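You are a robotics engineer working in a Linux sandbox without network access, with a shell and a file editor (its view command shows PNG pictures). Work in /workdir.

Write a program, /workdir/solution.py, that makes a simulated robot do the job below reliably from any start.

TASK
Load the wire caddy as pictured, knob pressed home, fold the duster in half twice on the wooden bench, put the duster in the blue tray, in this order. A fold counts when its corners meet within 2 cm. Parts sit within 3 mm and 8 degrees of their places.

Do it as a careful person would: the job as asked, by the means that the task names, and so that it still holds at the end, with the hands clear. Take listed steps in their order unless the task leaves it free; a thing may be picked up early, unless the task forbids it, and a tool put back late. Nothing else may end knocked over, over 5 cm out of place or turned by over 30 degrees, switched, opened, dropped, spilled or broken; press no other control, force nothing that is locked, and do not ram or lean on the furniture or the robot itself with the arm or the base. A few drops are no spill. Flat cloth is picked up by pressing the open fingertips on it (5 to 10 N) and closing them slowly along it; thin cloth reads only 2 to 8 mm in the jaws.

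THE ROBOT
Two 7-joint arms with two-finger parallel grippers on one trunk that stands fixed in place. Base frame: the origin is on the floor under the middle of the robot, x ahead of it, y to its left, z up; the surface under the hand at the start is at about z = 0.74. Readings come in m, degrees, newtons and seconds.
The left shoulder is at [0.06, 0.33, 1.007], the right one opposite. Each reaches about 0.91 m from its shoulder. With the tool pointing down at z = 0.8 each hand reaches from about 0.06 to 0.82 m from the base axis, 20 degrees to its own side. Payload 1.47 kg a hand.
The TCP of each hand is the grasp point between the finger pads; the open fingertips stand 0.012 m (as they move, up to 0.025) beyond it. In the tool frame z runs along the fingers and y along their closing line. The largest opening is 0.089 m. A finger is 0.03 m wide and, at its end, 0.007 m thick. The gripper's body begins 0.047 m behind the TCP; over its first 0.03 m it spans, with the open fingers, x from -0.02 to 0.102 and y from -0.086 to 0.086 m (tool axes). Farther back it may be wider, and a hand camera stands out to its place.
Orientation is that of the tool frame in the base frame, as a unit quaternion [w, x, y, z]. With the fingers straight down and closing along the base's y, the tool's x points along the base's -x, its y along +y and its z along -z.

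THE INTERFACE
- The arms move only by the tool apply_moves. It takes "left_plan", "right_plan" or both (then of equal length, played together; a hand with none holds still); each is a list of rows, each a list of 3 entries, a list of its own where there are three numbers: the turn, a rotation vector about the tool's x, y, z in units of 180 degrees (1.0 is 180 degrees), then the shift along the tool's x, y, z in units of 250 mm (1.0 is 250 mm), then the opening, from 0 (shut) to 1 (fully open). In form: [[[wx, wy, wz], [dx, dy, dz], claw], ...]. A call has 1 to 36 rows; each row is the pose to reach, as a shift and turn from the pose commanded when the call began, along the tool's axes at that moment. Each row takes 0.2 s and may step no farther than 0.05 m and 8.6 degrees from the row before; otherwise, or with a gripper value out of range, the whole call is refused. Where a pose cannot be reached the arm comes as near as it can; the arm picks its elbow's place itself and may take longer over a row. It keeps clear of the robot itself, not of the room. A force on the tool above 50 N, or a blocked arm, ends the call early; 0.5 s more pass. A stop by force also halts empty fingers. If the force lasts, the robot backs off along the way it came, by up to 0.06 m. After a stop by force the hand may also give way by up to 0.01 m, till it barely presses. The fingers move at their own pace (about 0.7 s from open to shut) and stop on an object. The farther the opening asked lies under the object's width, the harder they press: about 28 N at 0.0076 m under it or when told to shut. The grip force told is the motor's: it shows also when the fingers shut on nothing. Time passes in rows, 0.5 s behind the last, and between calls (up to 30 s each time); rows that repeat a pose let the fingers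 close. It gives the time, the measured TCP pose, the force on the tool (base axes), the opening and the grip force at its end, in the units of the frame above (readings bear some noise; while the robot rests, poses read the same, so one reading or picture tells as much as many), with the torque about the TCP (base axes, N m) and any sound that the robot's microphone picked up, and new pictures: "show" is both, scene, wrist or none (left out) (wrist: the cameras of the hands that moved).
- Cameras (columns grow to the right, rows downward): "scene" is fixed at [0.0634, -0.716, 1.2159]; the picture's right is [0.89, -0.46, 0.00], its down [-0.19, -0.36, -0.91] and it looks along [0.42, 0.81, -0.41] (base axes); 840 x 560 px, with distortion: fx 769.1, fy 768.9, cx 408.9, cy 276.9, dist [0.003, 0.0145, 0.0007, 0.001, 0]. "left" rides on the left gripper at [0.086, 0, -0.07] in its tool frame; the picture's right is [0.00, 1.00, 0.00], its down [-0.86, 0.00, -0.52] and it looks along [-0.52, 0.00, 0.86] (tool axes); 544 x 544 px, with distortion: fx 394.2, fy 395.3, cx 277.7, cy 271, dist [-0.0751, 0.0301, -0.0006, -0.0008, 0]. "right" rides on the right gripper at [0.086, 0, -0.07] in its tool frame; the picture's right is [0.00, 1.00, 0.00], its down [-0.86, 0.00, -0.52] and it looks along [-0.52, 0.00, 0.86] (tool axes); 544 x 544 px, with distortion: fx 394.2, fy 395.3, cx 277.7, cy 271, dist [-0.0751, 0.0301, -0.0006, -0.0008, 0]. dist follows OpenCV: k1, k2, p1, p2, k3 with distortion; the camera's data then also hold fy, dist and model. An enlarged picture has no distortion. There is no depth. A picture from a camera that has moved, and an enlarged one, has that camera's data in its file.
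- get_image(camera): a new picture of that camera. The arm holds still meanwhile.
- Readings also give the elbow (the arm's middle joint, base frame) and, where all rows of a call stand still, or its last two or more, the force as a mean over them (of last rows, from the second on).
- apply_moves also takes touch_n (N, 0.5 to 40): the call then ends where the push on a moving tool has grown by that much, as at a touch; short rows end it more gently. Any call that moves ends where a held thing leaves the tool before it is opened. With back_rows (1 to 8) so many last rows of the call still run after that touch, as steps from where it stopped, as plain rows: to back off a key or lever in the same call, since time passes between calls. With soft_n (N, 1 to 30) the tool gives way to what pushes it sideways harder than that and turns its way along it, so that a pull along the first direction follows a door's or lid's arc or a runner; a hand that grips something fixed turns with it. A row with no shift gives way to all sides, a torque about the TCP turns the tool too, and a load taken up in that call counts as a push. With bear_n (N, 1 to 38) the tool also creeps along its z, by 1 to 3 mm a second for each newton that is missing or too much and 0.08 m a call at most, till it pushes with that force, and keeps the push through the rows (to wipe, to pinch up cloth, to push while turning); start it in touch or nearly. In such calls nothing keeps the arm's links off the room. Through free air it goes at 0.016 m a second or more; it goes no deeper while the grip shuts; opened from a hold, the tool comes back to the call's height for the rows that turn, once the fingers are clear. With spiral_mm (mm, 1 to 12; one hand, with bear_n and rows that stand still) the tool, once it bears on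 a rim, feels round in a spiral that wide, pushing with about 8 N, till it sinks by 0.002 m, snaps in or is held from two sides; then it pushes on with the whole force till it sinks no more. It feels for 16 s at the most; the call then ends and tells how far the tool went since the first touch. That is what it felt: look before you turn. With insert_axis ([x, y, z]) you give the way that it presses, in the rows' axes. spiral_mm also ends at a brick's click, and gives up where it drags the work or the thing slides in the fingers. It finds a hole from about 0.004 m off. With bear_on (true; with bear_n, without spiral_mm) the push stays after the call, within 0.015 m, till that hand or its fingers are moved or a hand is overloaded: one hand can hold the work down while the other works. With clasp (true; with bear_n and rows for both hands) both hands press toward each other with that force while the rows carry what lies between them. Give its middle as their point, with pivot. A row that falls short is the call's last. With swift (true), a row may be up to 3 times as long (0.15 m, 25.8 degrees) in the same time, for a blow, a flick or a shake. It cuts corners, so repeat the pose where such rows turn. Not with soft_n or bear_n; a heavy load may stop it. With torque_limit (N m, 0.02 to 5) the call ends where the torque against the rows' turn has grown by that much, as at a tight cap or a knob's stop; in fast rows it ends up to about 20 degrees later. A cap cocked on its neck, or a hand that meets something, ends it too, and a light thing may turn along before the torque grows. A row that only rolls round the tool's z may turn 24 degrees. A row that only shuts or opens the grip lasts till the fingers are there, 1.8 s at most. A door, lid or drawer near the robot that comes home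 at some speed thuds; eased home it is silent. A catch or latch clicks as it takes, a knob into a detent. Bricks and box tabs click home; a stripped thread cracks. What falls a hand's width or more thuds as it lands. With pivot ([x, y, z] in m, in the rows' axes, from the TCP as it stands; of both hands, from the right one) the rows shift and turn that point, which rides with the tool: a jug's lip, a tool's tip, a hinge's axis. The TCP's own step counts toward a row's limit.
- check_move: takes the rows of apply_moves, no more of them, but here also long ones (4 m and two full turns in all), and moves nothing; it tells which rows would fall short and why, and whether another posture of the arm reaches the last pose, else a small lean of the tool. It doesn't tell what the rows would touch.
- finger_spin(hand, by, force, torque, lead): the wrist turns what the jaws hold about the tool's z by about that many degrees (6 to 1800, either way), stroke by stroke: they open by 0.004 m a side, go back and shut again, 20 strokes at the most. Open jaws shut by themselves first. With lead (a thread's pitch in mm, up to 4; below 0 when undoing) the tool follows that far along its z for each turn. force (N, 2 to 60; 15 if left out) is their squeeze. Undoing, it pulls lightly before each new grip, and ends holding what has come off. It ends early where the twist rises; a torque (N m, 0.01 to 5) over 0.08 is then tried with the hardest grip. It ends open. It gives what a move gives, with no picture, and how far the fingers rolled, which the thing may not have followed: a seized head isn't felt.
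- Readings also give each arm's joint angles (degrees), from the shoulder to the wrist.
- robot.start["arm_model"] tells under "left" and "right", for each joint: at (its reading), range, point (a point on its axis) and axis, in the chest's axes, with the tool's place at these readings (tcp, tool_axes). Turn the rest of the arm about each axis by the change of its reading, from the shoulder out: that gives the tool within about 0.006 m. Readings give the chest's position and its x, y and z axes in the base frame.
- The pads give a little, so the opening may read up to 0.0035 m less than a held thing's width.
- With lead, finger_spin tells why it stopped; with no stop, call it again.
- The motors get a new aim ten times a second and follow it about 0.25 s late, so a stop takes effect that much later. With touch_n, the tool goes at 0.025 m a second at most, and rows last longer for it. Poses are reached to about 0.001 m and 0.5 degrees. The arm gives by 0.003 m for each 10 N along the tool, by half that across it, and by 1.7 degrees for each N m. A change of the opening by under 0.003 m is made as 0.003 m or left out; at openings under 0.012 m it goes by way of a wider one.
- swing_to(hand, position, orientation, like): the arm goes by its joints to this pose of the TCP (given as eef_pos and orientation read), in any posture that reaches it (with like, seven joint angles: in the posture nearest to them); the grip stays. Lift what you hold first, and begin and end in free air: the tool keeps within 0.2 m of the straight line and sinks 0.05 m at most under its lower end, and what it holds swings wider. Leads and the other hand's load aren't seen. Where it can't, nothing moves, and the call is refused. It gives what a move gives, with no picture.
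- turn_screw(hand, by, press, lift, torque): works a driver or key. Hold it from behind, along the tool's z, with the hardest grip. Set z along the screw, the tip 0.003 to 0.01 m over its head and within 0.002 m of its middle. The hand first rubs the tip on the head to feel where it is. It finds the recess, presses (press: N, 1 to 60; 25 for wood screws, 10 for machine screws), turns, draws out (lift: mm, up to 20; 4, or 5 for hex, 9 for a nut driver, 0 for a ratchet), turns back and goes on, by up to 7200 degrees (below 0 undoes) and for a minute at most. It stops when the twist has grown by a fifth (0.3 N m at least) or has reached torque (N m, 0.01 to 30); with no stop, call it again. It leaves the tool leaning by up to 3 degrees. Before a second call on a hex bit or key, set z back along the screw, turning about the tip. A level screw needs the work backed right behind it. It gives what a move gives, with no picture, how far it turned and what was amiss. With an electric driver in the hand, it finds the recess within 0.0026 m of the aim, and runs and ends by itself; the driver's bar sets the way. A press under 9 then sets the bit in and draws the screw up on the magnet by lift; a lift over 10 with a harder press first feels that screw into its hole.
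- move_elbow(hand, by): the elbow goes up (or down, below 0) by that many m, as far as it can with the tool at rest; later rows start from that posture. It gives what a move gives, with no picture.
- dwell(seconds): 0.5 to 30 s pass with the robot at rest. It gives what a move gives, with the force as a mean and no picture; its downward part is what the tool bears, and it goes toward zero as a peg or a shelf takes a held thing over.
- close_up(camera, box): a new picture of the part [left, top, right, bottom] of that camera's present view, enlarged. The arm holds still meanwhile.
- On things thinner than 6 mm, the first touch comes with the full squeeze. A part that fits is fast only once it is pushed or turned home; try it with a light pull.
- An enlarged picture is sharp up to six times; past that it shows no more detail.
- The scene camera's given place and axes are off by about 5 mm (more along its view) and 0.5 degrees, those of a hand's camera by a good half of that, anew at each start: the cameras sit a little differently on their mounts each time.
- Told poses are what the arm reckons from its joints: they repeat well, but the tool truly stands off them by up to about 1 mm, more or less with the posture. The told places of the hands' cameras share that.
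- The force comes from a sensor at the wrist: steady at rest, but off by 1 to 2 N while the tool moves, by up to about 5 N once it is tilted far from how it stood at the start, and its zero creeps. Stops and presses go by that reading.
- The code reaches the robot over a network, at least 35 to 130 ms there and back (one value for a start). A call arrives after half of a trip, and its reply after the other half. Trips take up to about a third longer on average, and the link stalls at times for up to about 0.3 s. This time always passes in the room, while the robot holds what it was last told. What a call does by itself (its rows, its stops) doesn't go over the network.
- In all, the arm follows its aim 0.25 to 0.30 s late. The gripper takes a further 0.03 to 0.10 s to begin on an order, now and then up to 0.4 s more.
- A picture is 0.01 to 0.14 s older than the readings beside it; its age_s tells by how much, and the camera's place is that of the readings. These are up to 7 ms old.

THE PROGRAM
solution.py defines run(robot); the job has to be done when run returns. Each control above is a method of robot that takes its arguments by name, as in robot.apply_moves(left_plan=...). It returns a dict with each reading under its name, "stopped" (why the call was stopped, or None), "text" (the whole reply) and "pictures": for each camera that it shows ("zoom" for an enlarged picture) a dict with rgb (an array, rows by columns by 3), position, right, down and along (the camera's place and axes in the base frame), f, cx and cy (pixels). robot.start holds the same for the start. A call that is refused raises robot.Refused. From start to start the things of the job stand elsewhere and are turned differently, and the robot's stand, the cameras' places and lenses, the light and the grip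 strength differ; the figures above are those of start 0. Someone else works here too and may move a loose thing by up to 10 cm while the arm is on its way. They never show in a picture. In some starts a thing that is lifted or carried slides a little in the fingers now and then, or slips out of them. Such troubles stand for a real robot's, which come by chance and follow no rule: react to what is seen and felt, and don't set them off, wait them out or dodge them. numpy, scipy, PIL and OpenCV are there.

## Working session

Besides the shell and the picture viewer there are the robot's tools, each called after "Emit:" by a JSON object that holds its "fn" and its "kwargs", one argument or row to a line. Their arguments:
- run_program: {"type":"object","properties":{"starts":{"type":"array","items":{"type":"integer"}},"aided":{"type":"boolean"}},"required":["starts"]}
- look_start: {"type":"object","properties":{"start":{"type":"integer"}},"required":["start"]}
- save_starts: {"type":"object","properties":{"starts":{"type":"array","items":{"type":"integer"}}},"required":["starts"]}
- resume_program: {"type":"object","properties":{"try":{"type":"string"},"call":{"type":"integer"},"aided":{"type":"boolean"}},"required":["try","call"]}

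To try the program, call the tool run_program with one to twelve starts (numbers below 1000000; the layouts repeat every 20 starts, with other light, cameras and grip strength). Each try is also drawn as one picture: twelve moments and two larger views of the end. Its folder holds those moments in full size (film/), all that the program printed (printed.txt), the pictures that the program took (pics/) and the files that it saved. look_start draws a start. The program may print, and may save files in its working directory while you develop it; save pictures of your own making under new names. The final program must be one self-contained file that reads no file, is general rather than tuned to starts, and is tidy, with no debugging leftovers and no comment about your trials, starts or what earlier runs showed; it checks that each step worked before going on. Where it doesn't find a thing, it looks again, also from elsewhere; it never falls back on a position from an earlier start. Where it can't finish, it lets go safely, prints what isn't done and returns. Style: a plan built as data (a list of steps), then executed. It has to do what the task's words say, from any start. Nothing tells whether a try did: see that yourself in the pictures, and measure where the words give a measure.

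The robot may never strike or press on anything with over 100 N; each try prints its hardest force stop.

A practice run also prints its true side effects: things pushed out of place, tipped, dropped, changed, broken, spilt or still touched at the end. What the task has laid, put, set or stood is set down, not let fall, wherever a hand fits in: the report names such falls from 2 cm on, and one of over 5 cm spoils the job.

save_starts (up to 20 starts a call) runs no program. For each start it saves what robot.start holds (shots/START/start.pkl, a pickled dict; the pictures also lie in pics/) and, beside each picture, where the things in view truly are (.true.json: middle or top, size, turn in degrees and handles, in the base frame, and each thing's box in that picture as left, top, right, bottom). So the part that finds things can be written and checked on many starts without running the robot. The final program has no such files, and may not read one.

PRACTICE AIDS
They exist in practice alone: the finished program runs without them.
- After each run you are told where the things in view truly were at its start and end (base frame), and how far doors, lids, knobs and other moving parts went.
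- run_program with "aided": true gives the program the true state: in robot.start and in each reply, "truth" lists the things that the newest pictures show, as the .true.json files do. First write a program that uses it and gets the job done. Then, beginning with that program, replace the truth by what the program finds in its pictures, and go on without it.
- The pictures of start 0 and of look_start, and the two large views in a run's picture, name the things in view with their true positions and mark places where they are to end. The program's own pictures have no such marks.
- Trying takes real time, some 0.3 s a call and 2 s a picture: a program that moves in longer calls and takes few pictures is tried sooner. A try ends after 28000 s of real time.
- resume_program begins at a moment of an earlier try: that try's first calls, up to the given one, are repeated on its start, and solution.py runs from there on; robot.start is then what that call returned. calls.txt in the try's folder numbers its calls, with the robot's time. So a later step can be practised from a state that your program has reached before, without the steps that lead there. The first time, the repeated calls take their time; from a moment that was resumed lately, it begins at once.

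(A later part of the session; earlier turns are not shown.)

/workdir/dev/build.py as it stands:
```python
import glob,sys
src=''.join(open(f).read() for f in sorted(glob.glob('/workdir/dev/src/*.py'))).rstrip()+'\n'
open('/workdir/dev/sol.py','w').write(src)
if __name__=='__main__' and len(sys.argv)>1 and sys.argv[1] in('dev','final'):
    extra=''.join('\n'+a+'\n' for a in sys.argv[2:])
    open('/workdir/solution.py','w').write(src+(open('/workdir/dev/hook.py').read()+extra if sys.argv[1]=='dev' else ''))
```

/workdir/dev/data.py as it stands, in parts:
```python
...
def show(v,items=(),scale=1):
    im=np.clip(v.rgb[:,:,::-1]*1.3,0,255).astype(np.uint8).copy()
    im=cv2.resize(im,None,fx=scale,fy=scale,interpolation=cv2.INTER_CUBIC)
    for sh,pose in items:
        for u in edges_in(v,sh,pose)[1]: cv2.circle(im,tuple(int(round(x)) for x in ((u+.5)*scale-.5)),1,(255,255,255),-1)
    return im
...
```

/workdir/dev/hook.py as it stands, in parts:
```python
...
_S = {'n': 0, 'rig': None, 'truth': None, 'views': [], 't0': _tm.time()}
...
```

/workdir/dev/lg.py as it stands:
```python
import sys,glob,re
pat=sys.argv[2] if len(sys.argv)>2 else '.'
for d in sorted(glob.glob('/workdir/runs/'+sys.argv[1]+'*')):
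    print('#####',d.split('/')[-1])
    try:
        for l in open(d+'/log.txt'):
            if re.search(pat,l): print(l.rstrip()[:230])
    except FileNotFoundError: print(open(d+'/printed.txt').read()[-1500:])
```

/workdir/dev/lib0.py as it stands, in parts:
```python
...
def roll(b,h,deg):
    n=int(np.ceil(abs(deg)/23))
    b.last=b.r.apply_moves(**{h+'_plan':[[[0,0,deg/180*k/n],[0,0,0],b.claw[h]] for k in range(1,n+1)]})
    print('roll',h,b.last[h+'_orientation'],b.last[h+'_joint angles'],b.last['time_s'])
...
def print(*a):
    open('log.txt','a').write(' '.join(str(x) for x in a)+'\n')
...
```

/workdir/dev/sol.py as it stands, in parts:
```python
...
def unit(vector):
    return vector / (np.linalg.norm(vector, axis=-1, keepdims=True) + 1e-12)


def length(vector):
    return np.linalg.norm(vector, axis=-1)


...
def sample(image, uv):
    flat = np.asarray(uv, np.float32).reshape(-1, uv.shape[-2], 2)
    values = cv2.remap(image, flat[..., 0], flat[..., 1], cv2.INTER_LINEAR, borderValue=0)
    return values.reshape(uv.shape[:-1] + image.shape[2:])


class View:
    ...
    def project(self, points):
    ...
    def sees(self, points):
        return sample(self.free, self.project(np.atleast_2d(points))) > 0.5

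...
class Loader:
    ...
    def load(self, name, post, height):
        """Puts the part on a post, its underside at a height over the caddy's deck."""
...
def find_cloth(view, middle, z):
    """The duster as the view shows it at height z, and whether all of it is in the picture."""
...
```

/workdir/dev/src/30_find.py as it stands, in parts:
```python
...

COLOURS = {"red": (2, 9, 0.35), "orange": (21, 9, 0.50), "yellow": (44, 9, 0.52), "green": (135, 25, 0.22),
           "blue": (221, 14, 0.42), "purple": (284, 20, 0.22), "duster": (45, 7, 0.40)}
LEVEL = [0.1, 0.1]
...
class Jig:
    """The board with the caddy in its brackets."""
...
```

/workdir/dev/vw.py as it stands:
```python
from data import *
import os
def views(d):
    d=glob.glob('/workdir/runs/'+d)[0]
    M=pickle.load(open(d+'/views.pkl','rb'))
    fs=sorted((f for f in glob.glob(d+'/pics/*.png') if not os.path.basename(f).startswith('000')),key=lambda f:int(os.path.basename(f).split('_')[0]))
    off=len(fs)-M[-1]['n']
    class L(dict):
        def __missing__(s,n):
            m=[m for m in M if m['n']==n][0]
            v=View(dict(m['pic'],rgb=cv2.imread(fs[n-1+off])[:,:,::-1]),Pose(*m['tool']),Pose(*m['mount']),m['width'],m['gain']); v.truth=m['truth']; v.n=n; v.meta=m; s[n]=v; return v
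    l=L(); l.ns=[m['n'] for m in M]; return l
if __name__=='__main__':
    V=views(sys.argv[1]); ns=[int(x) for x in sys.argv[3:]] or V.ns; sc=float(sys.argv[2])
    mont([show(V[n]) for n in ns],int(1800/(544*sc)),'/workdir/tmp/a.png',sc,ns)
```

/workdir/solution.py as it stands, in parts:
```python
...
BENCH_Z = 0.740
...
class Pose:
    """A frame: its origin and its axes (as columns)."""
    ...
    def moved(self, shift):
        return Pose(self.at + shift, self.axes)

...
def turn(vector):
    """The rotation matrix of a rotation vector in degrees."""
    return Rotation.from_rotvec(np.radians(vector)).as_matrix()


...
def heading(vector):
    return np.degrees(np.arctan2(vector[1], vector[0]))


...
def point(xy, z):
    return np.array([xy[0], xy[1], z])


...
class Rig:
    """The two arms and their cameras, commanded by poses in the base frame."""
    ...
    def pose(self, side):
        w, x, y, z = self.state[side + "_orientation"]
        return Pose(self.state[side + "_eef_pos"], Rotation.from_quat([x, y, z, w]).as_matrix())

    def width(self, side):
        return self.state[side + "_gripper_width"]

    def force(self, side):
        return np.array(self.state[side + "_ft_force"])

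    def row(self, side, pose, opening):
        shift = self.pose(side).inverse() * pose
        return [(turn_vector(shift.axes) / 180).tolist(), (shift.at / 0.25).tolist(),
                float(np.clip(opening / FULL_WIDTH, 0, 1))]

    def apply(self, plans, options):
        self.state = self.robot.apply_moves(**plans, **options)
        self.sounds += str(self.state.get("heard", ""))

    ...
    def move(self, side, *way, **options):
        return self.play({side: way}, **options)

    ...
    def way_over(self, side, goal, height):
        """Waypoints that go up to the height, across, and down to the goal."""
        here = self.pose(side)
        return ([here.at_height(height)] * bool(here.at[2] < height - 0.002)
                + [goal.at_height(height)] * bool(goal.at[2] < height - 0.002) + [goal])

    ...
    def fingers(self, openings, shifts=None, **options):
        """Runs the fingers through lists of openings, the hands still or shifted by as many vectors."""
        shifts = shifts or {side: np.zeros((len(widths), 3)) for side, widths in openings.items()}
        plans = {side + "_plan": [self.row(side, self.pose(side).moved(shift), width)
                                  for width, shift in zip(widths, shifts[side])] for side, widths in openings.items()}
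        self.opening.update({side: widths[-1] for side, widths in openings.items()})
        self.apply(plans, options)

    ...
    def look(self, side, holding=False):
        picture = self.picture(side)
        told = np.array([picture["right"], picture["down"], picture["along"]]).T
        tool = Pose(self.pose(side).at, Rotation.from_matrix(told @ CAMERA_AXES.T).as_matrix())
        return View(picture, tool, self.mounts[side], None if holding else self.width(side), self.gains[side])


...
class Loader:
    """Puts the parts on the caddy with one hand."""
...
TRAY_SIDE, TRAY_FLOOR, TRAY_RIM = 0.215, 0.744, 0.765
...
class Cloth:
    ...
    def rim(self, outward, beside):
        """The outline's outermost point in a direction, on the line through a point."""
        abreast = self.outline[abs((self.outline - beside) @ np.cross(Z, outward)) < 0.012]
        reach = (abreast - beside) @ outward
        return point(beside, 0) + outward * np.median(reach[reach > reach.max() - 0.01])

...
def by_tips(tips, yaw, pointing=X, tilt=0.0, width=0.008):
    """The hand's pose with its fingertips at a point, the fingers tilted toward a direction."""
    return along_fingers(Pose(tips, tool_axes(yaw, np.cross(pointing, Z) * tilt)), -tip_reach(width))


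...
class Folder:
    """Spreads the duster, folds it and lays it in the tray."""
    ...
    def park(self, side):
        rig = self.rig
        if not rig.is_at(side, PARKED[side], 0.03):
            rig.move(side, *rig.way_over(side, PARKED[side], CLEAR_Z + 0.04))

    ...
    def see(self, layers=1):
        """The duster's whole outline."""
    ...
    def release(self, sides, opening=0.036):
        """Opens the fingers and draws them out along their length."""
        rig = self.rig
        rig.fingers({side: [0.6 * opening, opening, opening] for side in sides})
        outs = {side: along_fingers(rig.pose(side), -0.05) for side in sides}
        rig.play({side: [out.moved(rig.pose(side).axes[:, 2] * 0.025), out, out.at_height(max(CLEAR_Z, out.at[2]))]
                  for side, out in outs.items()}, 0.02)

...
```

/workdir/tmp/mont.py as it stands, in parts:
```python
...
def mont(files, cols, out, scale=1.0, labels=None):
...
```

```bash
cd /workdir/dev; python3 lg.py 012_start20 | tail -n +22; python3 lg.py 012_start22 | sed -n '/folded twice/,$p'; python3 lg.py 012_start35 | sed -n '/folded twice/,$p'
```

```text
  19.5   V6 right TRUE [[400, 165, 743], [442, 83, 743], [553, 69, 743], [481, 300, 746]] 0.44 0.801
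  19.5 find_tray [0.4398, -0.1748] -> (389.1 -195.6 744.0 h1.9 l0.0,0.0)
  22.5    mv r <331.4 -469.6 1020.9 y170 l0.0,0.3> F[0.2, 0.1, 0.2] w88.9
  25.7    mv l <402.9 115.8 1094.8 y180 l0.1,-20.7> F[0.4, 0.1, 0.2] w88.9
  25.7   V7 left TRUE [[400, 165, 743], [442, 83, 743], [553, 69, 743], [481, 300, 746]] 0.44 0.801
  25.7 see -> Cloth (470.1 170.3 0.0 h18.9 l0.0,0.0) size [193. 244.] sides [ 97. 150. 213. 156.] area 0.0322
  30.7    mv l <559.0 93.2 832.3 y63 l1.8,3.2> F[0.1, 0.2, 0.4] w39.8
  30.7   V8 left TRUE [[400, 165, 743], [442, 83, 743], [553, 69, 743], [481, 300, 746]] 0.44 0.801
  30.7 shows_in V8 -> True
  31.9    mv l <556.5 93.8 795.8 y63 l1.8,3.6> F[0.0, -0.1, 0.2] w39.8
  34.2    mv l <557.5 94.3 771.0 y63 l1.8,3.6> F[0.1, 0.1, 0.2] w39.8 {'touch_n': 7}
  41.8    fg l <543.8 100.4 767.4 y63 l1.7,2.9> F[2.3, -0.7, 6.6] w6.2 {'bear_n': 7}
  41.8 pinch Cloth (470.1 170.3 0.0 h18.9 l0.0,0.0) size [193. 244.] sides [ 97. 150. 213. 156.] area 0.0322 -> None
  43.8    mv l <510.1 7.0 767.6 y63 l2.0,3.4> F[-0.9, 0.2, 3.8] w6.2
  43.8      OFF left <511.5 6.1 771.4 y63 l1.7,2.9> [17.3 36 20.5 103.5 -15.8 47.4 -70.8]
  45.4    fg l <509.2 7.1 766.7 y63 l2.0,3.8> F[0.6, 0.1, 1.6] w35.9
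  47.9    mv l <512.2 6.3 899.2 y63 l2.0,3.7> F[0.0, -0.1, -0.1] w35.9
  47.9 drag Cloth (470.1 170.3 0.0 h18.9 l0.0,0.0) size [193. 244.] sides [ 97. 150. 213. 156.] area 0.0322 -> True
  51.5    mv l <413.1 171.1 1094.8 y-180 l-0.3,-21.6> F[0.2, 0.1, 0.0] w88.9
  51.5   V9 left TRUE [[405, 166, 743], [435, 74, 743], [511, -17, 743], [542, 241, 756]] 0.44 0.801
  51.5 see -> Cloth (461.8 121.1 0.0 h8.3 l0.0,0.0) size [152. 229.] sides [ 58.  35. 202. 136.] area 0.0151
  52.9    mv l <406.4 120.7 1096.9 y180 l-0.2,-21.1> F[0.3, -0.3, 0.2] w88.9
  52.9   V10 left TRUE [[405, 166, 743], [435, 74, 743], [511, -17, 743], [542, 241, 756]] 0.44 0.801
  52.9 see -> Cloth (470.5 110.9 0.0 h5.3 l0.0,0.0) size [175. 259.] sides [148.  63. 217. 157.] area 0.0335
  58.5    mv r <515.2 8.2 831.0 y64 l1.7,3.5> F[0.2, 0.3, 0.1] w40.2 l <537.9 222.6 830.9 y-86 l-0.1,4.2> F[0.0, 0.1, 0.1] w40.2
  58.5   V11 right TRUE [[405, 166, 743], [435, 74, 743], [511, -17, 743], [542, 241, 756]] 0.44 0.801
  58.5 shows_in V11 -> True
  58.5   V12 left TRUE [[405, 166, 743], [435, 74, 743], [511, -17, 743], [542, 241, 756]] 0.44 0.801
  58.5 shows_in V12 -> True
  60.0    mv r <515.3 8.6 795.8 y64 l1.7,3.6> F[0.2, 0.1, 0.1] w40.6 l <539.9 220.6 795.3 y-86 l-0.2,4.1> F[-0.1, -0.1, -0.2] w40.2
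  61.7    mv r <514.8 8.8 770.8 y64 l1.7,3.5> F[0.0, 0.3, -0.2] w40.2 l <539.7 220.7 770.9 y-86 l-0.1,4.1> F[0.2, 0.1, 0.0] w40.2 {'touch_n': 7}
  69.4    fg r <501.0 16.9 767.4 y64 l2.0,3.4> F[2.0, -1.1, 7.1] w7.0 l <524.5 219.3 767.4 y-86 l-0.3,3.6> F[2.0, -0.6, 6.3] w7.0 {'bear_n': 7}
  69.4 pinch Cloth (470.5 110.9 0.0 h5.3 l0.0,0.0) size [175. 259.] sides [148.  63. 217. 157.] area 0.0335 -> None
  73.0    mv r <327.3 11.3 1010.6 y90 l-0.2,0.3> F[0.5, 0.0, -0.5] w4.3 l <327.0 219.1 1011.5 y-90 l-0.1,0.2> F[-0.1, -0.1, -0.1] w7.0
  73.0      OFF right <328.8 11.3 1015.0 y90 l0.0,0.0> [36.4 -8.3 14.6 118.4 2.3 70 140.2]
  73.0      OFF left <328.8 219.3 1015.0 y-90 l0.0,0.0> [-7 -41.2 22.5 141.9 15.1 77.8 97.1]
  78.3    mv r <559.1 12.4 777.9 y90 l0.1,-0.2> F[0.0, 0.0, 0.0] w4.3 l <558.7 220.3 776.9 y-90 l0.3,-0.0> F[0.0, -0.4, 0.1] w7.0
  79.9    fg r <559.0 12.5 778.2 y90 l0.1,-0.2> F[0.1, -0.1, 0.0] w35.5 l <558.8 220.3 777.0 y-90 l0.2,-0.1> F[0.0, -0.1, 0.4] w36.3
  82.2    mv r <558.8 12.9 898.9 y90 l0.1,-0.2> F[0.2, 0.1, -0.5] w35.5 l <559.3 219.9 900.2 y-90 l0.3,-0.0> F[-0.1, 0.0, -0.1] w36.3
  82.2 lay_out Cloth (470.5 110.9 0.0 h5.3 l0.0,0.0) size [175. 259.] sides [148.  63. 217. 157.] area 0.0335 -> None
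  86.4    mv r <331.3 -469.6 1021.4 y170 l-0.1,0.0> F[0.2, 0.1, -0.1] w35.5
  89.4    mv l <404.0 115.6 1096.5 y180 l0.1,-21.2> F[0.4, 0.0, 0.0] w88.9
  89.4   V13 left TRUE [[318, 249, 750], [320, -19, 743], [585, -13, 743], [583, 247, 745]] 1 0.75
  89.4 see -> Cloth (449.0 116.9 0.0 h0.3 l0.0,0.0) size [274. 274.] sides [270. 270. 266. 272.] area 0.0706
  89.4 spread -> Cloth (449.0 116.9 0.0 h0.3 l0.0,0.0) size [274. 274.] sides [270. 270. 266. 272.] area 0.0706
  94.2    mv l <577.0 217.4 829.7 y-90 l-0.2,4.1> F[0.2, -0.1, 0.3] w39.8 r <575.0 18.1 830.7 y91 l0.1,4.2> F[-0.1, 0.2, -0.5] w39.8
  94.2      OFF right <578.4 16.6 830.9 y90 l-0.0,4.0> [28.4 40.3 6.6 81.8 -2 61.5 123.9]
  94.2   V14 left TRUE [[318, 249, 750], [320, -19, 743], [585, -13, 743], [583, 247, 745]] 1 0.75
  94.2 shows_in V14 -> True
  94.2   V15 right TRUE [[318, 249, 750], [320, -19, 743], [585, -13, 743], [583, 247, 745]] 1 0.75
  94.2 shows_in V15 -> True
  96.3    mv l <577.0 218.0 795.9 y-89 l-0.2,3.9> F[0.0, 0.1, 0.2] w39.8 r <577.5 15.5 796.0 y90 l-0.1,4.1> F[0.3, 0.0, -0.1] w39.8
  98.2    mv l <577.1 217.8 771.3 y-90 l0.3,3.9> F[0.0, -0.2, 0.4] w39.8 r <578.9 16.9 771.0 y90 l-0.1,4.1> F[0.4, 0.1, 0.0] w39.8 {'touch_n': 7}
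 105.7    fg l <562.1 217.8 767.5 y-90 l0.3,3.7> F[1.7, -0.4, 5.7] w6.2 r <563.1 17.6 767.3 y90 l0.1,3.3> F[0.8, 0.3, 7.6] w4.3 {'bear_n': 7}
 105.7 pinch Cloth (449.0 116.9 0.0 h0.3 l0.0,0.0) size [274. 274.] sides [270. 270. 266. 272.] area 0.0706 -> None
 108.8    mv l <370.1 217.0 832.7 y-90 l-0.2,-15.0> F[0.2, -0.2, 0.1] w6.2 r <371.7 14.9 831.9 y90 l0.2,-14.8> F[-0.1, 0.2, -0.2] w4.3
 108.8      OFF left <372.2 217.1 835.5 y-90 l0.1,-15.5> [-2.6 -22.8 30.2 167.6 14.4 19.4 104.2]
 108.8      OFF right <374.1 15.8 835.5 y90 l0.1,-15.5> [47.1 6.7 3.5 136.6 -24.3 29.3 160.9]
 108.8   V16 left TRUE [[320, 249, 750], [322, -19, 743], [387, -11, 812], [380, 244, 809]] 0.52 0.82
 108.8 edge_shift [0.3138, 0.2168, 0.0] -0.00225
 108.8   V17 right TRUE [[320, 249, 750], [322, -19, 743], [387, -12, 812], [380, 244, 809]] 0.52 0.82
 108.8 edge_shift [0.3158, 0.0154, 0.0] -0.0025
 112.2    mv l <340.5 217.4 780.5 y-90 l0.2,-22.2> F[0.6, -0.1, 0.4] w6.2 r <343.7 14.2 779.8 y90 l-0.0,-21.9> F[-0.2, 0.1, 0.2] w4.3
 113.8    fg l <340.5 217.5 780.2 y-90 l0.2,-21.9> F[0.2, -0.1, 0.1] w36.3 r <343.8 15.3 779.5 y90 l0.0,-22.0> F[0.3, 0.1, -0.1] w36.3
 116.2    mv l <321.3 217.2 900.0 y-90 l0.1,-22.1> F[0.4, -0.2, 0.5] w36.3 r <325.4 15.1 900.4 y90 l-0.1,-22.2> F[0.4, -0.1, -0.3] w36.3
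 116.2 fold_over Cloth (449.0 116.9 0.0 h0.3 l0.0,0.0) size [274. 274.] sides [270. 270. 266. 272.] area 0.0706 -> None
 119.2    mv r <329.6 -470.1 1020.2 y170 l0.3,-0.0> F[0.4, 0.3, 0.1] w36.3
 122.2    mv l <392.9 116.2 1096.1 y180 l0.2,-21.4> F[0.3, 0.0, 0.1] w88.9
 122.2   V18 left TRUE [[320, 249, 746], [325, -19, 743], [319, -17, 754], [316, 246, 753]] 0.52 0.759
 122.2 see 2 -> Cloth (383.0 117.3 0.0 h0.6 l0.0,0.0) size [141. 274.] sides [138. 137. 272. 271.] area 0.0359
 122.2 fold_once -> None
 122.2 === STEP duster folded twice real 385
 123.5    mv l <326.7 118.1 1095.5 y-180 l-0.3,-21.2> F[0.4, 0.1, -0.2] w88.9
 123.5   V19 left TRUE [[320, 249, 746], [325, -19, 743], [319, -17, 754], [316, 246, 753]] 0.52 0.759
 123.5 see 2 -> Cloth (383.6 117.6 0.0 h0.5 l0.0,0.0) size [139. 274.] sides [137. 136. 272. 271.] area 0.0370
 126.6    mv l <373.3 249.2 834.7 y-179 l-17.9,0.1> F[0.3, 0.1, 0.4] w41.7
 126.6   V20 left TRUE [[320, 249, 746], [325, -19, 743], [319, -17, 754], [316, 246, 753]] 0.52 0.759
 126.6 shows_in V20 -> False
 126.6 !! pinch SETBACK the duster is no longer where it was
 126.6 !! FAILED the duster is no longer where it was
 126.6 === END real 392
 111.1 === STEP duster folded twice real 337
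 112.6    mv l <368.3 110.7 1096.6 y-180 l0.0,-21.7> F[0.3, 0.3, 0.4] w88.8
 112.6   V18 left TRUE [[363, 245, 743], [365, -24, 743], [358, -21, 751], [357, 240, 749]] 0.52 0.759
 112.6 see 2 -> Cloth (422.7 110.8 0.0 h0.2 l0.0,0.0) size [138. 274.] sides [137. 135. 272. 268.] area 0.0366
 115.8    mv l <413.9 240.8 833.5 y-180 l-18.2,0.3> F[0.2, 0.3, 0.4] w42.4
 115.8   V19 left TRUE [[363, 245, 743], [365, -24, 743], [358, -21, 751], [357, 240, 749]] 0.52 0.759
 115.8 shows_in V19 -> True
 117.0    mv l <413.6 241.8 799.1 y-180 l-17.9,-0.2> F[0.1, 0.9, 0.0] w42.4
 118.6    mv l <414.5 239.6 774.8 y-180 l-17.9,-0.2> F[0.2, 0.5, 0.2] w42.4 {'touch_n': 8}
 122.2    fg l <415.4 221.6 768.6 y-180 l-18.3,-0.5> F[-0.9, 2.5, 8.7] w10.0 {'bear_n': 8}
 122.2 pinch Cloth (422.7 110.8 0.0 h0.2 l0.0,0.0) size [138. 274.] sides [137. 135. 272. 268.] area 0.0366 -> None
 125.2    mv l <414.1 36.9 837.3 y180 l12.3,0.5> F[-0.2, 0.8, -0.4] w10.8
 125.2      OFF left <415.2 37.0 840.5 y-180 l12.0,0.0> [88.4 20.9 -47.7 120.4 7.9 54.2 36.4]
 125.2   V20 left TRUE [[365, 56, 826], [365, -24, 743], [358, -21, 751], [358, 49, 828]] 0.27 0.832
 125.2 edge_shift [0.4152, -0.0252, 0.0] -0.001
 127.6    mv l <415.3 3.9 785.6 y-180 l21.7,-0.1> F[-0.1, 0.1, 0.8] w10.8
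 129.3    fg l <415.3 4.0 784.8 y-180 l22.1,-0.3> F[0.0, 0.6, 0.1] w35.6
 131.6    mv l <415.3 -14.5 900.5 y-180 l22.1,-0.3> F[0.0, 0.4, 0.2] w35.6
 131.6 fold_over Cloth (422.7 110.8 0.0 h0.2 l0.0,0.0) size [138. 274.] sides [137. 135. 272. 268.] area 0.0366 -> None
 133.6    mv l <367.2 111.1 1096.3 y-180 l-0.3,-21.1> F[0.0, 0.4, 0.2] w88.4
 133.6   V21 left TRUE [[361, -10, 762], [365, -24, 743], [358, -21, 749], [359, -23, 759]] 0.27 0.775
 133.6 see 3 -> Cloth (422.2 44.3 0.0 h0.0 l0.0,0.0) size [137. 139.] sides [136. 135. 134. 137.] area 0.0183
 133.6 fold_twice -> None
 133.6 === STEP duster in the tray real 394
 135.0    mv l <367.0 43.7 1096.0 y180 l0.3,-21.1> F[0.2, 0.3, 0.2] w88.4
 135.0   V22 left TRUE [[361, -10, 762], [365, -24, 743], [358, -21, 749], [359, -23, 759]] 0.27 0.775
 135.0 see 3 -> Cloth (422.7 44.9 0.0 h0.0 l0.0,0.0) size [137. 139.] sides [136. 136. 135. 138.] area 0.0184
 138.8    mv l <330.9 469.0 1019.0 y-150 l-0.1,-0.0> F[0.1, 0.6, 0.3] w88.4
 141.7    mv r <453.3 -216.0 1097.2 y-180 l0.4,-21.0> F[0.1, 0.0, 0.2] w88.8
 141.7   V23 right TRUE [[361, -10, 762], [365, -24, 743], [358, -21, 749], [359, -23, 759]] 0.27 0.775
 141.7 find_tray [0.5086, -0.2149] -> (508.6 -214.9 744.0 h0.0 l0.0,0.0)
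 144.9    mv r <410.6 -18.2 837.7 y-180 l27.7,-0.2> F[-0.3, -0.7, -0.3] w58.0
 144.9   V24 right TRUE [[361, -10, 762], [365, -24, 743], [358, -21, 749], [359, -23, 759]] 0.27 0.775
 144.9 shows_in V24 -> True
 146.1    mv r <410.7 -18.0 803.8 y180 l28.4,0.2> F[-0.7, -0.4, -0.5] w58.0
 148.1    mv r <411.1 -18.8 778.6 y-180 l27.5,-0.2> F[-0.8, -0.8, -0.1] w58.0 {'touch_n': 9}
 151.3    fg r <412.5 8.6 773.3 y-180 l28.2,-0.5> F[0.1, -3.5, 8.7] w8.8 {'bear_n': 9}
 151.3 !! pinch SETBACK the duster is not in the fingers
 152.1    mv r <412.6 8.6 773.3 y-180 l28.2,-0.5> F[0.0, -3.5, 8.8] w8.8
 154.7    fg r <412.0 9.2 774.7 y-180 l28.2,-0.5> F[-0.5, -0.4, -0.5] w35.6
 157.9    mv r <411.2 -13.9 894.0 y-180 l27.8,-0.1> F[-0.3, -0.7, -0.6] w35.6
 157.9      OFF right <411.6 -14.5 900.0 y-180 l28.2,-0.5> [125.1 -59 -86.5 135.5 -56.6 43.7 72.5]
 157.9 !! FAILED the duster is not in the fingers
 157.9 === END real 461
 133.8 === STEP duster folded twice real 419
 135.6    mv l <329.5 -27.2 1096.0 y180 l0.1,-21.1> F[0.1, 0.1, 0.8] w88.7
 135.6   V19 left TRUE [[320, 108, 743], [322, -161, 743], [317, -157, 751], [318, 106, 754]] 0.53 0.759
 135.6 see 2 -> Cloth (386.0 -26.8 0.0 h0.3 l0.0,0.0) size [140. 275.] sides [137. 138. 274. 272.] area 0.0370
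 138.8    mv l <376.8 106.2 834.5 y-180 l-18.1,0.0> F[-0.4, 0.3, 1.3] w41.6
 138.8   V20 left TRUE [[320, 108, 743], [322, -161, 743], [317, -157, 751], [318, 106, 754]] 0.53 0.759
 138.8 shows_in V20 -> True
 140.0    mv l <377.7 104.6 799.2 y-180 l-17.9,-0.3> F[-0.1, 0.5, 0.7] w41.6
 141.8    mv l <378.2 103.9 780.9 y-180 l-17.7,-0.1> F[0.0, 0.4, 2.4] w41.6 {'touch_n': 8} stopped in row 5 (left hand): the force on the tool changed by as much as was asked; the c
 146.3    fg l <378.2 84.2 769.6 y180 l-18.2,-0.3> F[-0.9, 2.5, 7.7] w4.7 {'bear_n': 8}
 146.3 !! pinch SETBACK the duster is not in the fingers
 147.1    mv l <378.2 84.2 769.6 y180 l-18.2,-0.3> F[-0.9, 2.4, 7.7] w4.7
 149.6    fg l <378.8 83.6 772.0 y180 l-18.3,-0.3> F[0.2, -0.6, 4.2] w35.9
 152.1    mv l <377.5 99.5 895.3 y-180 l-18.3,-0.3> F[-0.2, 0.3, 0.8] w35.9
 152.1      OFF left <378.5 99.3 900.0 y180 l-18.3,-0.3> [19.4 -14.8 10.3 147.8 28.7 40.9 8.9]
 152.1 !! FAILED the duster is not in the fingers
 152.1 === END real 475
```

View /workdir/runs/012_start22/film.png

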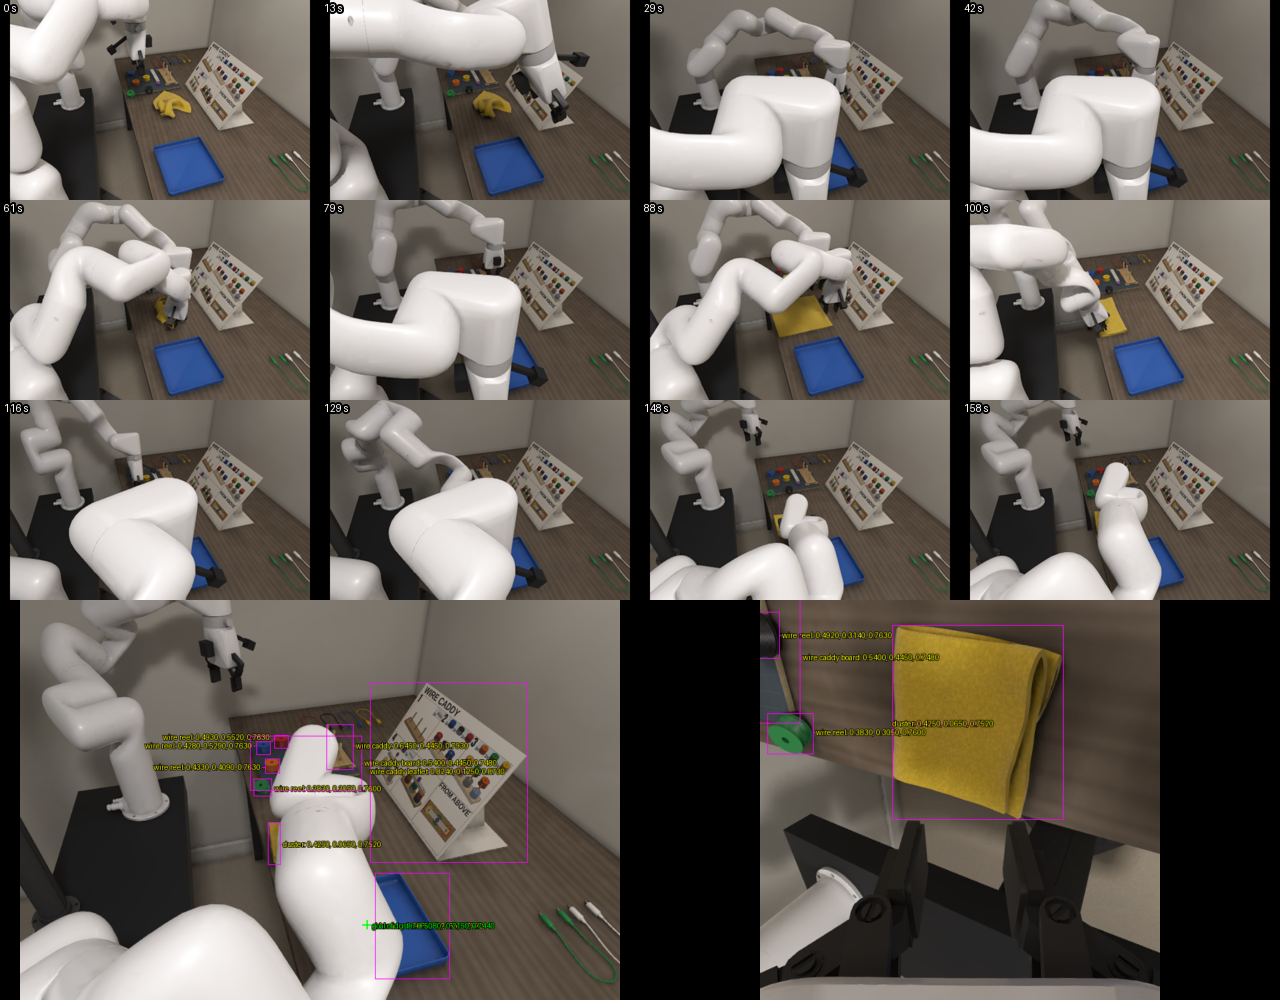

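```bash
cd /workdir/dev; python3 lg.py 012_start35 'mv|fg|drag|lay_out' | sed -n 8,34p | cut -c1-170; cat > t8.py <<'E'
from vw import *
a=views('012_start20');b=views('012_start22');c=views('012_start35')
L=[a[7],a[9],a[13],a[16],a[20],b[20],b[22],b[24],c[7],c[8],c[11],c[15]]
mont([show(v) for v in L],6,'/workdir/tmp/a.png',0.55,[v.n for v in L])
E
python3 t8.py; tail -32 /workdir/runs/012_start22/calls.txt | cut -c1-100 | head -20
```

```text
  28.1    mv l <403.9 -27.0 1098.3 y-180 l-0.4,-21.2> F[0.2, 0.2, 0.6] w88.7
  34.1    mv r <560.9 -59.3 829.3 y77 l0.7,3.9> F[0.1, -0.4, 0.2] w40.1 l <498.7 130.2 832.2 y-43 l-2.4,2.6> F[0.2, 0.3, 0.5] w39.5
  35.6    mv r <559.8 -58.7 795.9 y77 l0.9,4.2> F[0.0, -0.4, 0.4] w40.1 l <497.8 130.6 794.9 y-43 l-3.0,3.0> F[-0.1, -0.1, 0.4] w39.5
  37.2    mv r <560.7 -59.2 771.1 y77 l0.7,3.7> F[-0.2, -0.4, 0.3] w40.1 l <497.4 129.3 770.8 y-43 l-2.8,2.5> F[0.0, 0.3, 0.4] w39.5 {'touch_n': 7}
  44.9    fg r <546.4 -55.0 768.1 y77 l1.2,3.5> F[1.7, -0.6, 6.7] w6.8 l <487.4 116.3 767.9 y-43 l-3.2,2.2> F[1.0, 1.5, 7.2] w6.8 {'bear_n': 7}
  49.3    mv r <327.2 -132.1 1010.7 y90 l-0.3,0.3> F[-0.2, -0.1, 0.2] w7.2 l <328.4 73.5 1012.0 y-90 l-0.1,0.2> F[0.0, 0.2, 0.1] w6.5
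  54.6    mv r <559.0 -132.9 777.0 y90 l0.1,-0.1> F[-0.7, 0.2, 0.4] w7.2 l <559.0 74.9 776.8 y-90 l0.1,0.1> F[0.0, 0.1, 0.2] w6.5
  56.2    fg r <558.8 -132.4 777.0 y90 l0.1,-0.1> F[-0.3, -0.2, 0.2] w35.9 l <558.9 75.0 776.8 y-90 l0.2,0.1> F[-0.2, 0.2, 0.1] w35.5
  58.5    mv r <558.6 -133.0 899.6 y90 l0.1,-0.1> F[-0.2, -0.4, 0.0] w35.9 l <558.8 74.5 900.4 y-90 l0.1,0.1> F[-0.2, 0.3, 0.3] w35.5
  58.5 lay_out Cloth (473.8 19.7 0.0 h18.2 l0.0,0.0) size [194. 244.] sides [ 95. 159. 209. 157.] area 0.0325 -> None
  61.5    mv r <329.1 -469.2 1020.2 y170 l0.2,-0.0> F[-0.3, 0.0, 0.4] w35.9
  64.8    mv l <403.6 -29.5 1095.9 y-180 l0.1,-21.4> F[0.4, 0.4, 0.5] w88.7
  69.4    mv r <574.3 -134.1 830.9 y93 l-0.2,3.9> F[0.1, -0.1, 0.1] w40.1 l <574.3 80.6 829.8 y-96 l0.6,4.1> F[-0.1, 0.2, -0.3] w39.5
  70.8    mv r <574.5 -132.8 796.5 y93 l-0.2,3.8> F[-0.2, -0.2, 0.4] w40.1 l <574.5 81.0 796.1 y-95 l0.1,4.0> F[0.1, -0.1, 0.2] w39.5
  72.6    mv r <573.2 -133.4 771.2 y93 l-0.1,3.7> F[-1.5, -0.1, 0.1] w40.1 l <575.5 80.1 770.9 y-96 l0.6,3.9> F[-0.3, 0.2, 0.0] w39.5 {'touch_n': 7}
  80.3    fg r <557.7 -134.3 767.9 y92 l0.1,3.9> F[0.8, -0.6, 6.7] w6.8 l <559.8 81.4 768.0 y-96 l0.3,3.9> F[2.1, -0.7, 6.9] w6.5 {'bear_n': 7}
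  84.1    mv r <327.1 -133.3 1011.2 y90 l-0.1,0.2> F[-0.3, -0.2, -0.1] w6.5 l <327.4 75.6 1010.6 y-90 l0.1,0.4> F[-0.2, -0.2, 0.0] w6.5
  89.5    mv r <559.5 -133.7 777.0 y90 l-0.3,-0.2> F[-0.1, 0.0, 0.1] w6.5 l <559.5 76.0 777.7 y-90 l0.3,-0.0> F[-0.2, 0.2, 0.2] w6.5
  91.2    fg r <559.4 -133.8 776.9 y90 l-0.3,-0.2> F[-0.2, -0.2, 0.2] w35.5 l <559.5 75.8 777.7 y-90 l0.0,-0.2> F[0.0, 0.4, -0.1] w36.5
  93.4    mv r <559.5 -133.3 900.2 y90 l-0.3,-0.2> F[0.5, -0.1, -0.5] w35.5 l <559.5 76.0 900.5 y-90 l-0.1,-0.1> F[0.0, 0.1, -0.2] w36.5
  93.4 lay_out Cloth (448.6 -24.7 0.0 h-0.6 l0.0,0.0) size [274. 271.] sides [271. 257. 263. 243.] area 0.0708 -> None
  96.5    mv r <330.7 -471.2 1019.7 y170 l0.5,-0.0> F[0.5, -0.3, -0.2] w35.5
  99.5    mv l <403.5 -29.5 1096.3 y180 l-0.0,-21.4> F[0.1, 0.4, 0.3] w88.7
 104.0    mv l <580.9 73.1 829.7 y-90 l-0.0,4.4> F[0.0, 0.1, -0.2] w40.1 r <578.4 -128.4 829.2 y90 l-0.5,4.1> F[-0.2, -0.4, -0.6] w39.5
 105.7    mv l <581.9 73.1 796.5 y-90 l-0.1,3.6> F[0.0, 0.1, -0.2] w40.1 r <579.6 -126.4 795.6 y90 l0.0,3.9> F[0.0, -0.2, 0.0] w39.5
 107.8    mv l <581.9 72.6 771.8 y-90 l-0.0,3.7> F[-0.2, 0.3, -0.2] w40.1 r <579.5 -127.4 773.9 y90 l0.0,3.9> F[0.0, -0.4, -0.1] w39.5 {'touch_n': 7} stopped in row 6 (ri
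 115.5    fg l <567.0 71.8 768.1 y-90 l-0.2,3.4> F[1.8, -0.1, 6.5] w7.2 r <563.6 -126.7 768.1 y90 l0.3,3.9> F[0.4, -0.4, 7.9] w4.4 {'bear_n': 7}
50 101.9 s apply_moves
51 105.0 s apply_moves
52 108.1 s apply_moves
53 111.1 s apply_moves
54 111.2 s get_image
55 112.6 s apply_moves
56 112.6 s get_image
57 115.8 s apply_moves
58 115.8 s get_image
59 117.0 s apply_moves
60 118.6 s apply_moves
61 122.2 s apply_moves
62 125.2 s apply_moves
63 125.3 s get_image
64 127.6 s apply_moves
65 129.3 s apply_moves
66 131.6 s apply_moves
67 133.6 s apply_moves
68 133.7 s get_image
69 135.0 s apply_moves
```

View /workdir/tmp/a.png

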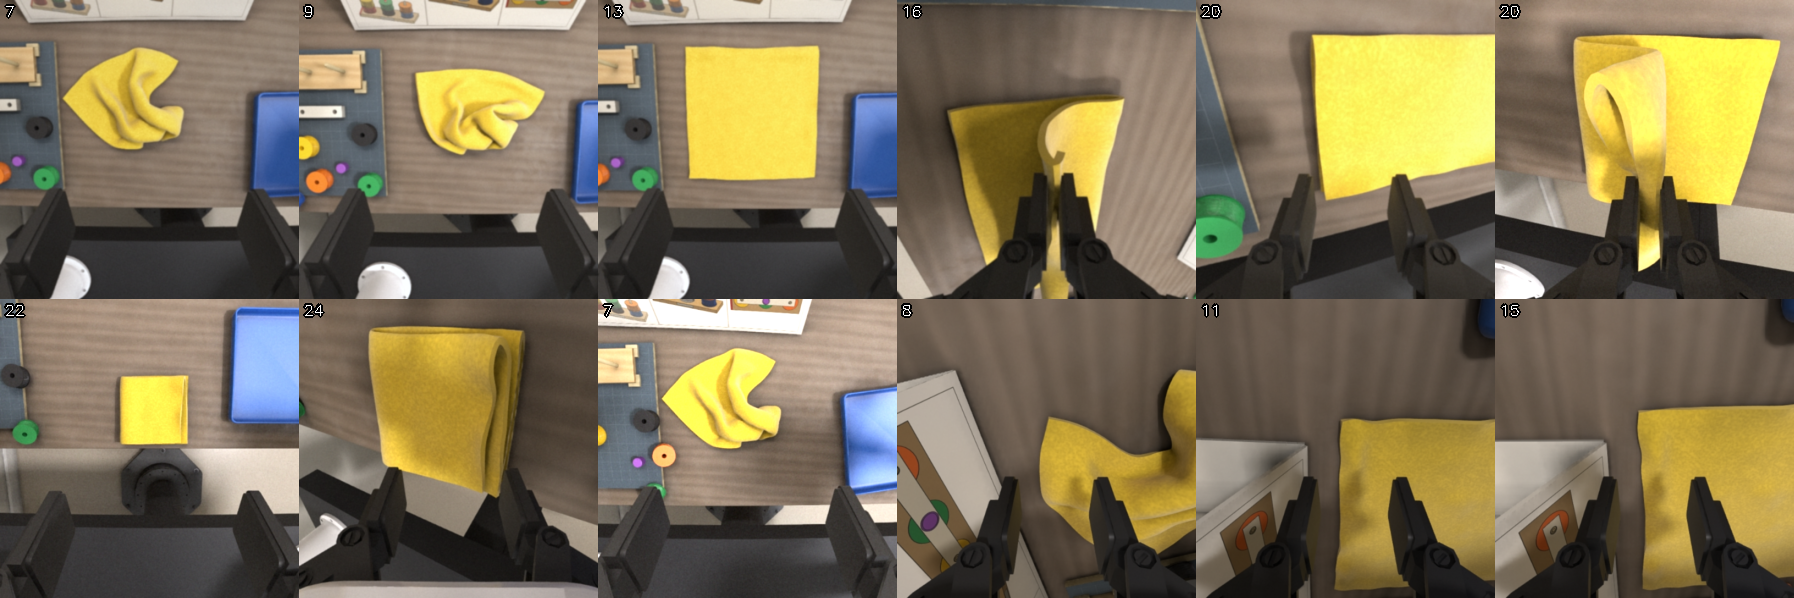

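```bash
cd /workdir/dev; cat > t9.py <<'E'
from vw import *
import json
for s in range(20):
    T={}
    for f in glob.glob(f'/workdir/shots/{s}/pics/*.true.json'):
        d=json.load(open(f)); d=d if isinstance(d,list) else d.get('things',d)
        for t in d: T[t['name']]=t
    b=np.array(T['wire caddy board']['centre']) if 'wire caddy board' in T else None
    L=T.get('wire caddy leaflet'); tr=[t for n,t in T.items() if n=='blue tray'][0]
    if s==0: print(L)
    print(s,b,np.round(np.array(L['centre'])-b,3),L.get('turn_deg',L.get('turn')),np.round(np.array(tr.get('centre',tr.get('top')))-b,3))
a=views('012_start20')
c=find_cloth(a[19],np.array([.38,.11]),.75)[0]; v=a[20]; near=np.array([.3733,.2415,0])
inward = np.cross(Z, unit(np.roll(c.outline, -3, 0) - np.roll(c.outline, 3, 0)))
close = length(c.outline[:, :2] - near[:2]) < 0.045
for way in (1,-1):
    P=c.outline[close]+way*.008*inward[close]+Z*.75; uv=v.project(P)
    print(v.sees(P).mean(),sample(v.hue,uv)[::5].round(),sample(v.saturation,uv)[::5].round(2))
E
python3 t9.py
```

```text
{'name': 'wire caddy leaflet', 'centre': [0.725, 0.152, 0.873], 'size': [0.42, 0.193, 0.265], 'yaw': -89.0, 'tilt': 0, 'foot_top_z': [0.74, 1.005], 'box': [-5, 305, 240, 554]}
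0 [0.44  0.445 0.748] [ 0.285 -0.293  0.125] None [-0.05  -0.642  0.004]Traceback (most recent call last):
  File "/workdir/dev/t9.py", line 11, in <module>
    print(s,b,np.round(np.array(L['centre'])-b,3),L.get('turn_deg',L.get('turn')),np.round(np.array(tr.get('centre',tr.get('top')))-b,3))
                                ~^^^^^^^^^^
TypeError: 'NoneType' object is not subscriptable
```

```bash
cd /workdir/dev; python3 - <<'E'
import re
s=open('t9.py').read()
s=s.replace("    if s==0: print(L)\n","    if L is None or b is None: continue\n").replace("L.get('turn_deg',L.get('turn'))","L['yaw'],L['size']")
open('t9.py','w').write(s)
E
python3 t9.py
```

```text
0 [0.44  0.445 0.748] [ 0.285 -0.293  0.125] -89.0 [0.42, 0.193, 0.265] [-0.05  -0.642  0.004]
2 [0.54  0.445 0.748] [ 0.284 -0.32   0.125] -91.0 [0.42, 0.193, 0.265] [-0.032 -0.66   0.004]Traceback (most recent call last):
  File "/workdir/dev/t9.py", line 9, in <module>
    L=T.get('wire caddy leaflet'); tr=[t for n,t in T.items() if n=='blue tray'][0]
                                      ~~~~~~~~~~~~~~~~~~~~~~~~~~~~~~~~~~~~~~~~~~^^^
IndexError: list index out of range
```

```bash
cd /workdir/dev; sed -i "s/; tr=\[t for n,t in T.items() if n=='blue tray'\]\[0\]/; tr=T.get('blue tray',dict(centre=[0,0,0]))/" t9.py; python3 t9.py; grep -ho "wire caddy board middle[^;]*\|leaflet middle[^;]*" /workdir/runs/*/printed.txt | head -3
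```

```text
0 [0.44  0.445 0.748] [ 0.285 -0.293  0.125] -89.0 [0.42, 0.193, 0.265] [-0.05  -0.642  0.004]
2 [0.54  0.445 0.748] [ 0.284 -0.32   0.125] -91.0 [0.42, 0.193, 0.265] [-0.032 -0.66   0.004]
4 [0.49  0.345 0.748] [ 0.281 -0.279  0.125] -89.0 [0.42, 0.193, 0.265] [-0.49  -0.345 -0.748]
6 [0.44  0.445 0.748] [ 0.276 -0.276  0.125] -93.0 [0.42, 0.193, 0.265] [-0.057 -0.638  0.004]
7 [0.59  0.445 0.748] [ 0.269 -0.27   0.125] -92.0 [0.42, 0.193, 0.265] [-0.046 -0.657  0.004]
9 [0.49  0.295 0.748] [ 0.283 -0.304  0.125] -90.0 [0.42, 0.193, 0.265] [-0.054 -0.642  0.004]
10 [0.44  0.395 0.748] [ 0.274 -0.279  0.125] -91.0 [0.42, 0.193, 0.265] [-0.44  -0.395 -0.748]
11 [0.54  0.295 0.748] [ 0.27  -0.28   0.125] -90.0 [0.42, 0.193, 0.265] [-0.54  -0.295 -0.748]
12 [0.54  0.395 0.748] [ 0.268 -0.255  0.125] -91.0 [0.42, 0.193, 0.265] [-0.051 -0.645  0.004]
15 [0.44  0.295 0.748] [ 0.272 -0.222  0.125] -93.0 [0.42, 0.193, 0.265] [-0.042 -0.631  0.004]
16 [0.44  0.295 0.748] [ 0.277 -0.289  0.125] -91.0 [0.42, 0.193, 0.265] [-0.036 -0.672 -0.004]
19 [0.54  0.445 0.748] [ 0.271 -0.289  0.125] -92.0 [0.42, 0.193, 0.265] [-0.05  -0.64   0.004]
1.0 [55. 55. 57. 54. 53. 56. 56. 54. 54.] [0.66 0.66 0.65 0.67 0.66 0.65 0.64 0.64 0.65]
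0.7906976744186046 [27. 27. 27. 28. 28. 28. 29. 36. 38.] [0.23 0.23 0.23 0.24 0.23 0.23 0.24 0.33 0.35]
```

```bash
cd /workdir/dev; sed -i 's/"duster": (45, 7, 0.40)/"duster": (50, 11.5, 0.40)/; s/"yellow": (44, 9, 0.52)/"yellow": (48, 12, 0.52)/' src/30_find.py
cat > exp.py <<'E'
import sys,pickle,glob,re,numpy as np
# usage: exp.py <run dir> <script>  -> solution.py that resumes with that run's calibration
exec(open('/workdir/dev/build.py').read().split("if __name__")[0])
M=pickle.load(open(glob.glob('/workdir/runs/'+sys.argv[1])[0]+'/views.pkl','rb'))
cal={m['side']:([np.array(x).tolist() for x in m['mount']],m['gain'].tolist()) for m in M}
c=re.findall(r'caddy \(([-\d.]+) ([-\d.]+) ([-\d.]+) h([-\d.]+)',open(glob.glob('/workdir/runs/'+sys.argv[1])[0]+'/log.txt').read())[-1]
pre=f'''
def setup(robot):
    rig=Rig(robot)
    for s,(m,g) in {cal!r}.items(): rig.mounts[s]=Pose(*m); rig.gains[s]=np.float32(g)
    loader=Loader(rig); loader.jig=Jig(Pose(np.array({[float(x) for x in c[:3]]})/1000,turn(Z*{c[3]})))
    return rig,loader,Folder(rig,loader)
def truth(name='duster'):
    return ([t for t in _S['truth'] or [] if t['name']==name]+[None])[0]
def say(tag):
    d=truth()
    if d is None: print(tag,'unseen'); return
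    c=np.array(d['own_corners']); print(tag,np.int32(np.round(c*1000)).tolist(),'spread %.0f 2d %.0f'%(1000*length(c[:,None]-c).max(),1000*length((c[:,None]-c)[...,:2]).max()),d['lies_open'],d['top_z'])
'''
open('/workdir/solution.py','w').write(src+open('/workdir/dev/hook.py').read()+pre+open(sys.argv[2]).read()+''.join('\n'+a+'\n' for a in sys.argv[3:]))
E
cat > x_scoop.py <<'E'
def jaws(edge,inward,yaw,outer,inner):
    """outer, inner: (u,z) of the fingertips' inner corners"""
    d=np.subtract(inner,outer); w=length(d); tilt=np.degrees(np.arctan2(d[1],d[0])); m=np.add(inner,outer)/2
    return by_tips(point(edge+inward*m[0],BENCH_Z+m[1]),yaw,inward,tilt,w),w,tilt
def scoop(rig,side,edge,inward,yaw,bite,h,gap,t1,rest=0.0):
    def st(u):
        z=0.002
        for _ in range(4): z=0.007*np.sin(np.arctan2(h-z,bite-u))+rest
        return jaws(edge,inward,yaw,(u,z),(bite,h))
    h0,w0,t0=st(-gap); rig.opening[side]=w0
    rig.move(side,*rig.way_over(side,h0.moved(Z*.03),.86))
    rig.move(side,h0,step=.005,touch_n=12)
    f0=rig.force(side)
    uend=bite-(h-0.007*np.sin(np.radians(t1)))/np.tan(np.radians(t1))
    S=[st(u) for u in np.linspace(-gap,uend,12)[1:]]
    rig.apply({side+'_plan':[rig.row(side,p,w) for p,w,t in S]},{})
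    f1=rig.force(side); rig.look(side)
    rig.fingers({side:[0.008,0,0]})
    print('t0 %.0f w0 %.0f F'%(t0,w0*1000),f0,f1,rig.force(side),'w %.1f'%(rig.width(side)*1000))
    rig.look(side)
def cycle(rig,f,side,way,bite,h,gap,t1,dx=-0.012):
    cloth=f.see(3); say('before')
    f.park('left' if side=='right' else 'right')
    ahead,left=cloth.frame.axes[:,0],cloth.frame.axes[:,1]; inward=left*way
    edge=cloth.rim(-inward,cloth.frame.at+ahead*dx)
    scoop(rig,side,edge,inward,heading(-ahead),bite,h,gap,t1)
    s=rig.pose(side)
    rig.move(side,s.moved(inward*.03+Z*.07),s.moved(inward*.04+Z*.14),step=.025)
    rig.look(side); say('hang w%.1f'%(rig.width(side)*1000))
    o=lambda y,z: by_tips(np.array([.45,.05+way*y,BENCH_Z+z]),-180,Y*way,t1)
    rig.move(side,o(.06,.135),step=.025)
    rig.move(side,o(.06,.10),o(-.02,.025),o(-.035,.014),step=.012)
    f.release([side],.045); f.last_seen=np.array([.45,.05,0])
def run(robot):
    rig,l,f=setup(robot); f.tray=Pose([.5086,-.215,TRAY_FLOOR]); f.last_seen=np.array([.42,.04,0])
    for c in CYCLES:
        print(c); cycle(rig,f,*c)
    f.see(3); say('end')
E
python3 exp.py 012_start22 x_scoop.py "CYCLES=[('left',-1,.04,.018,.008,42),('right',1,.035,.016,.008,42)]"
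```

```text
(no output)
```

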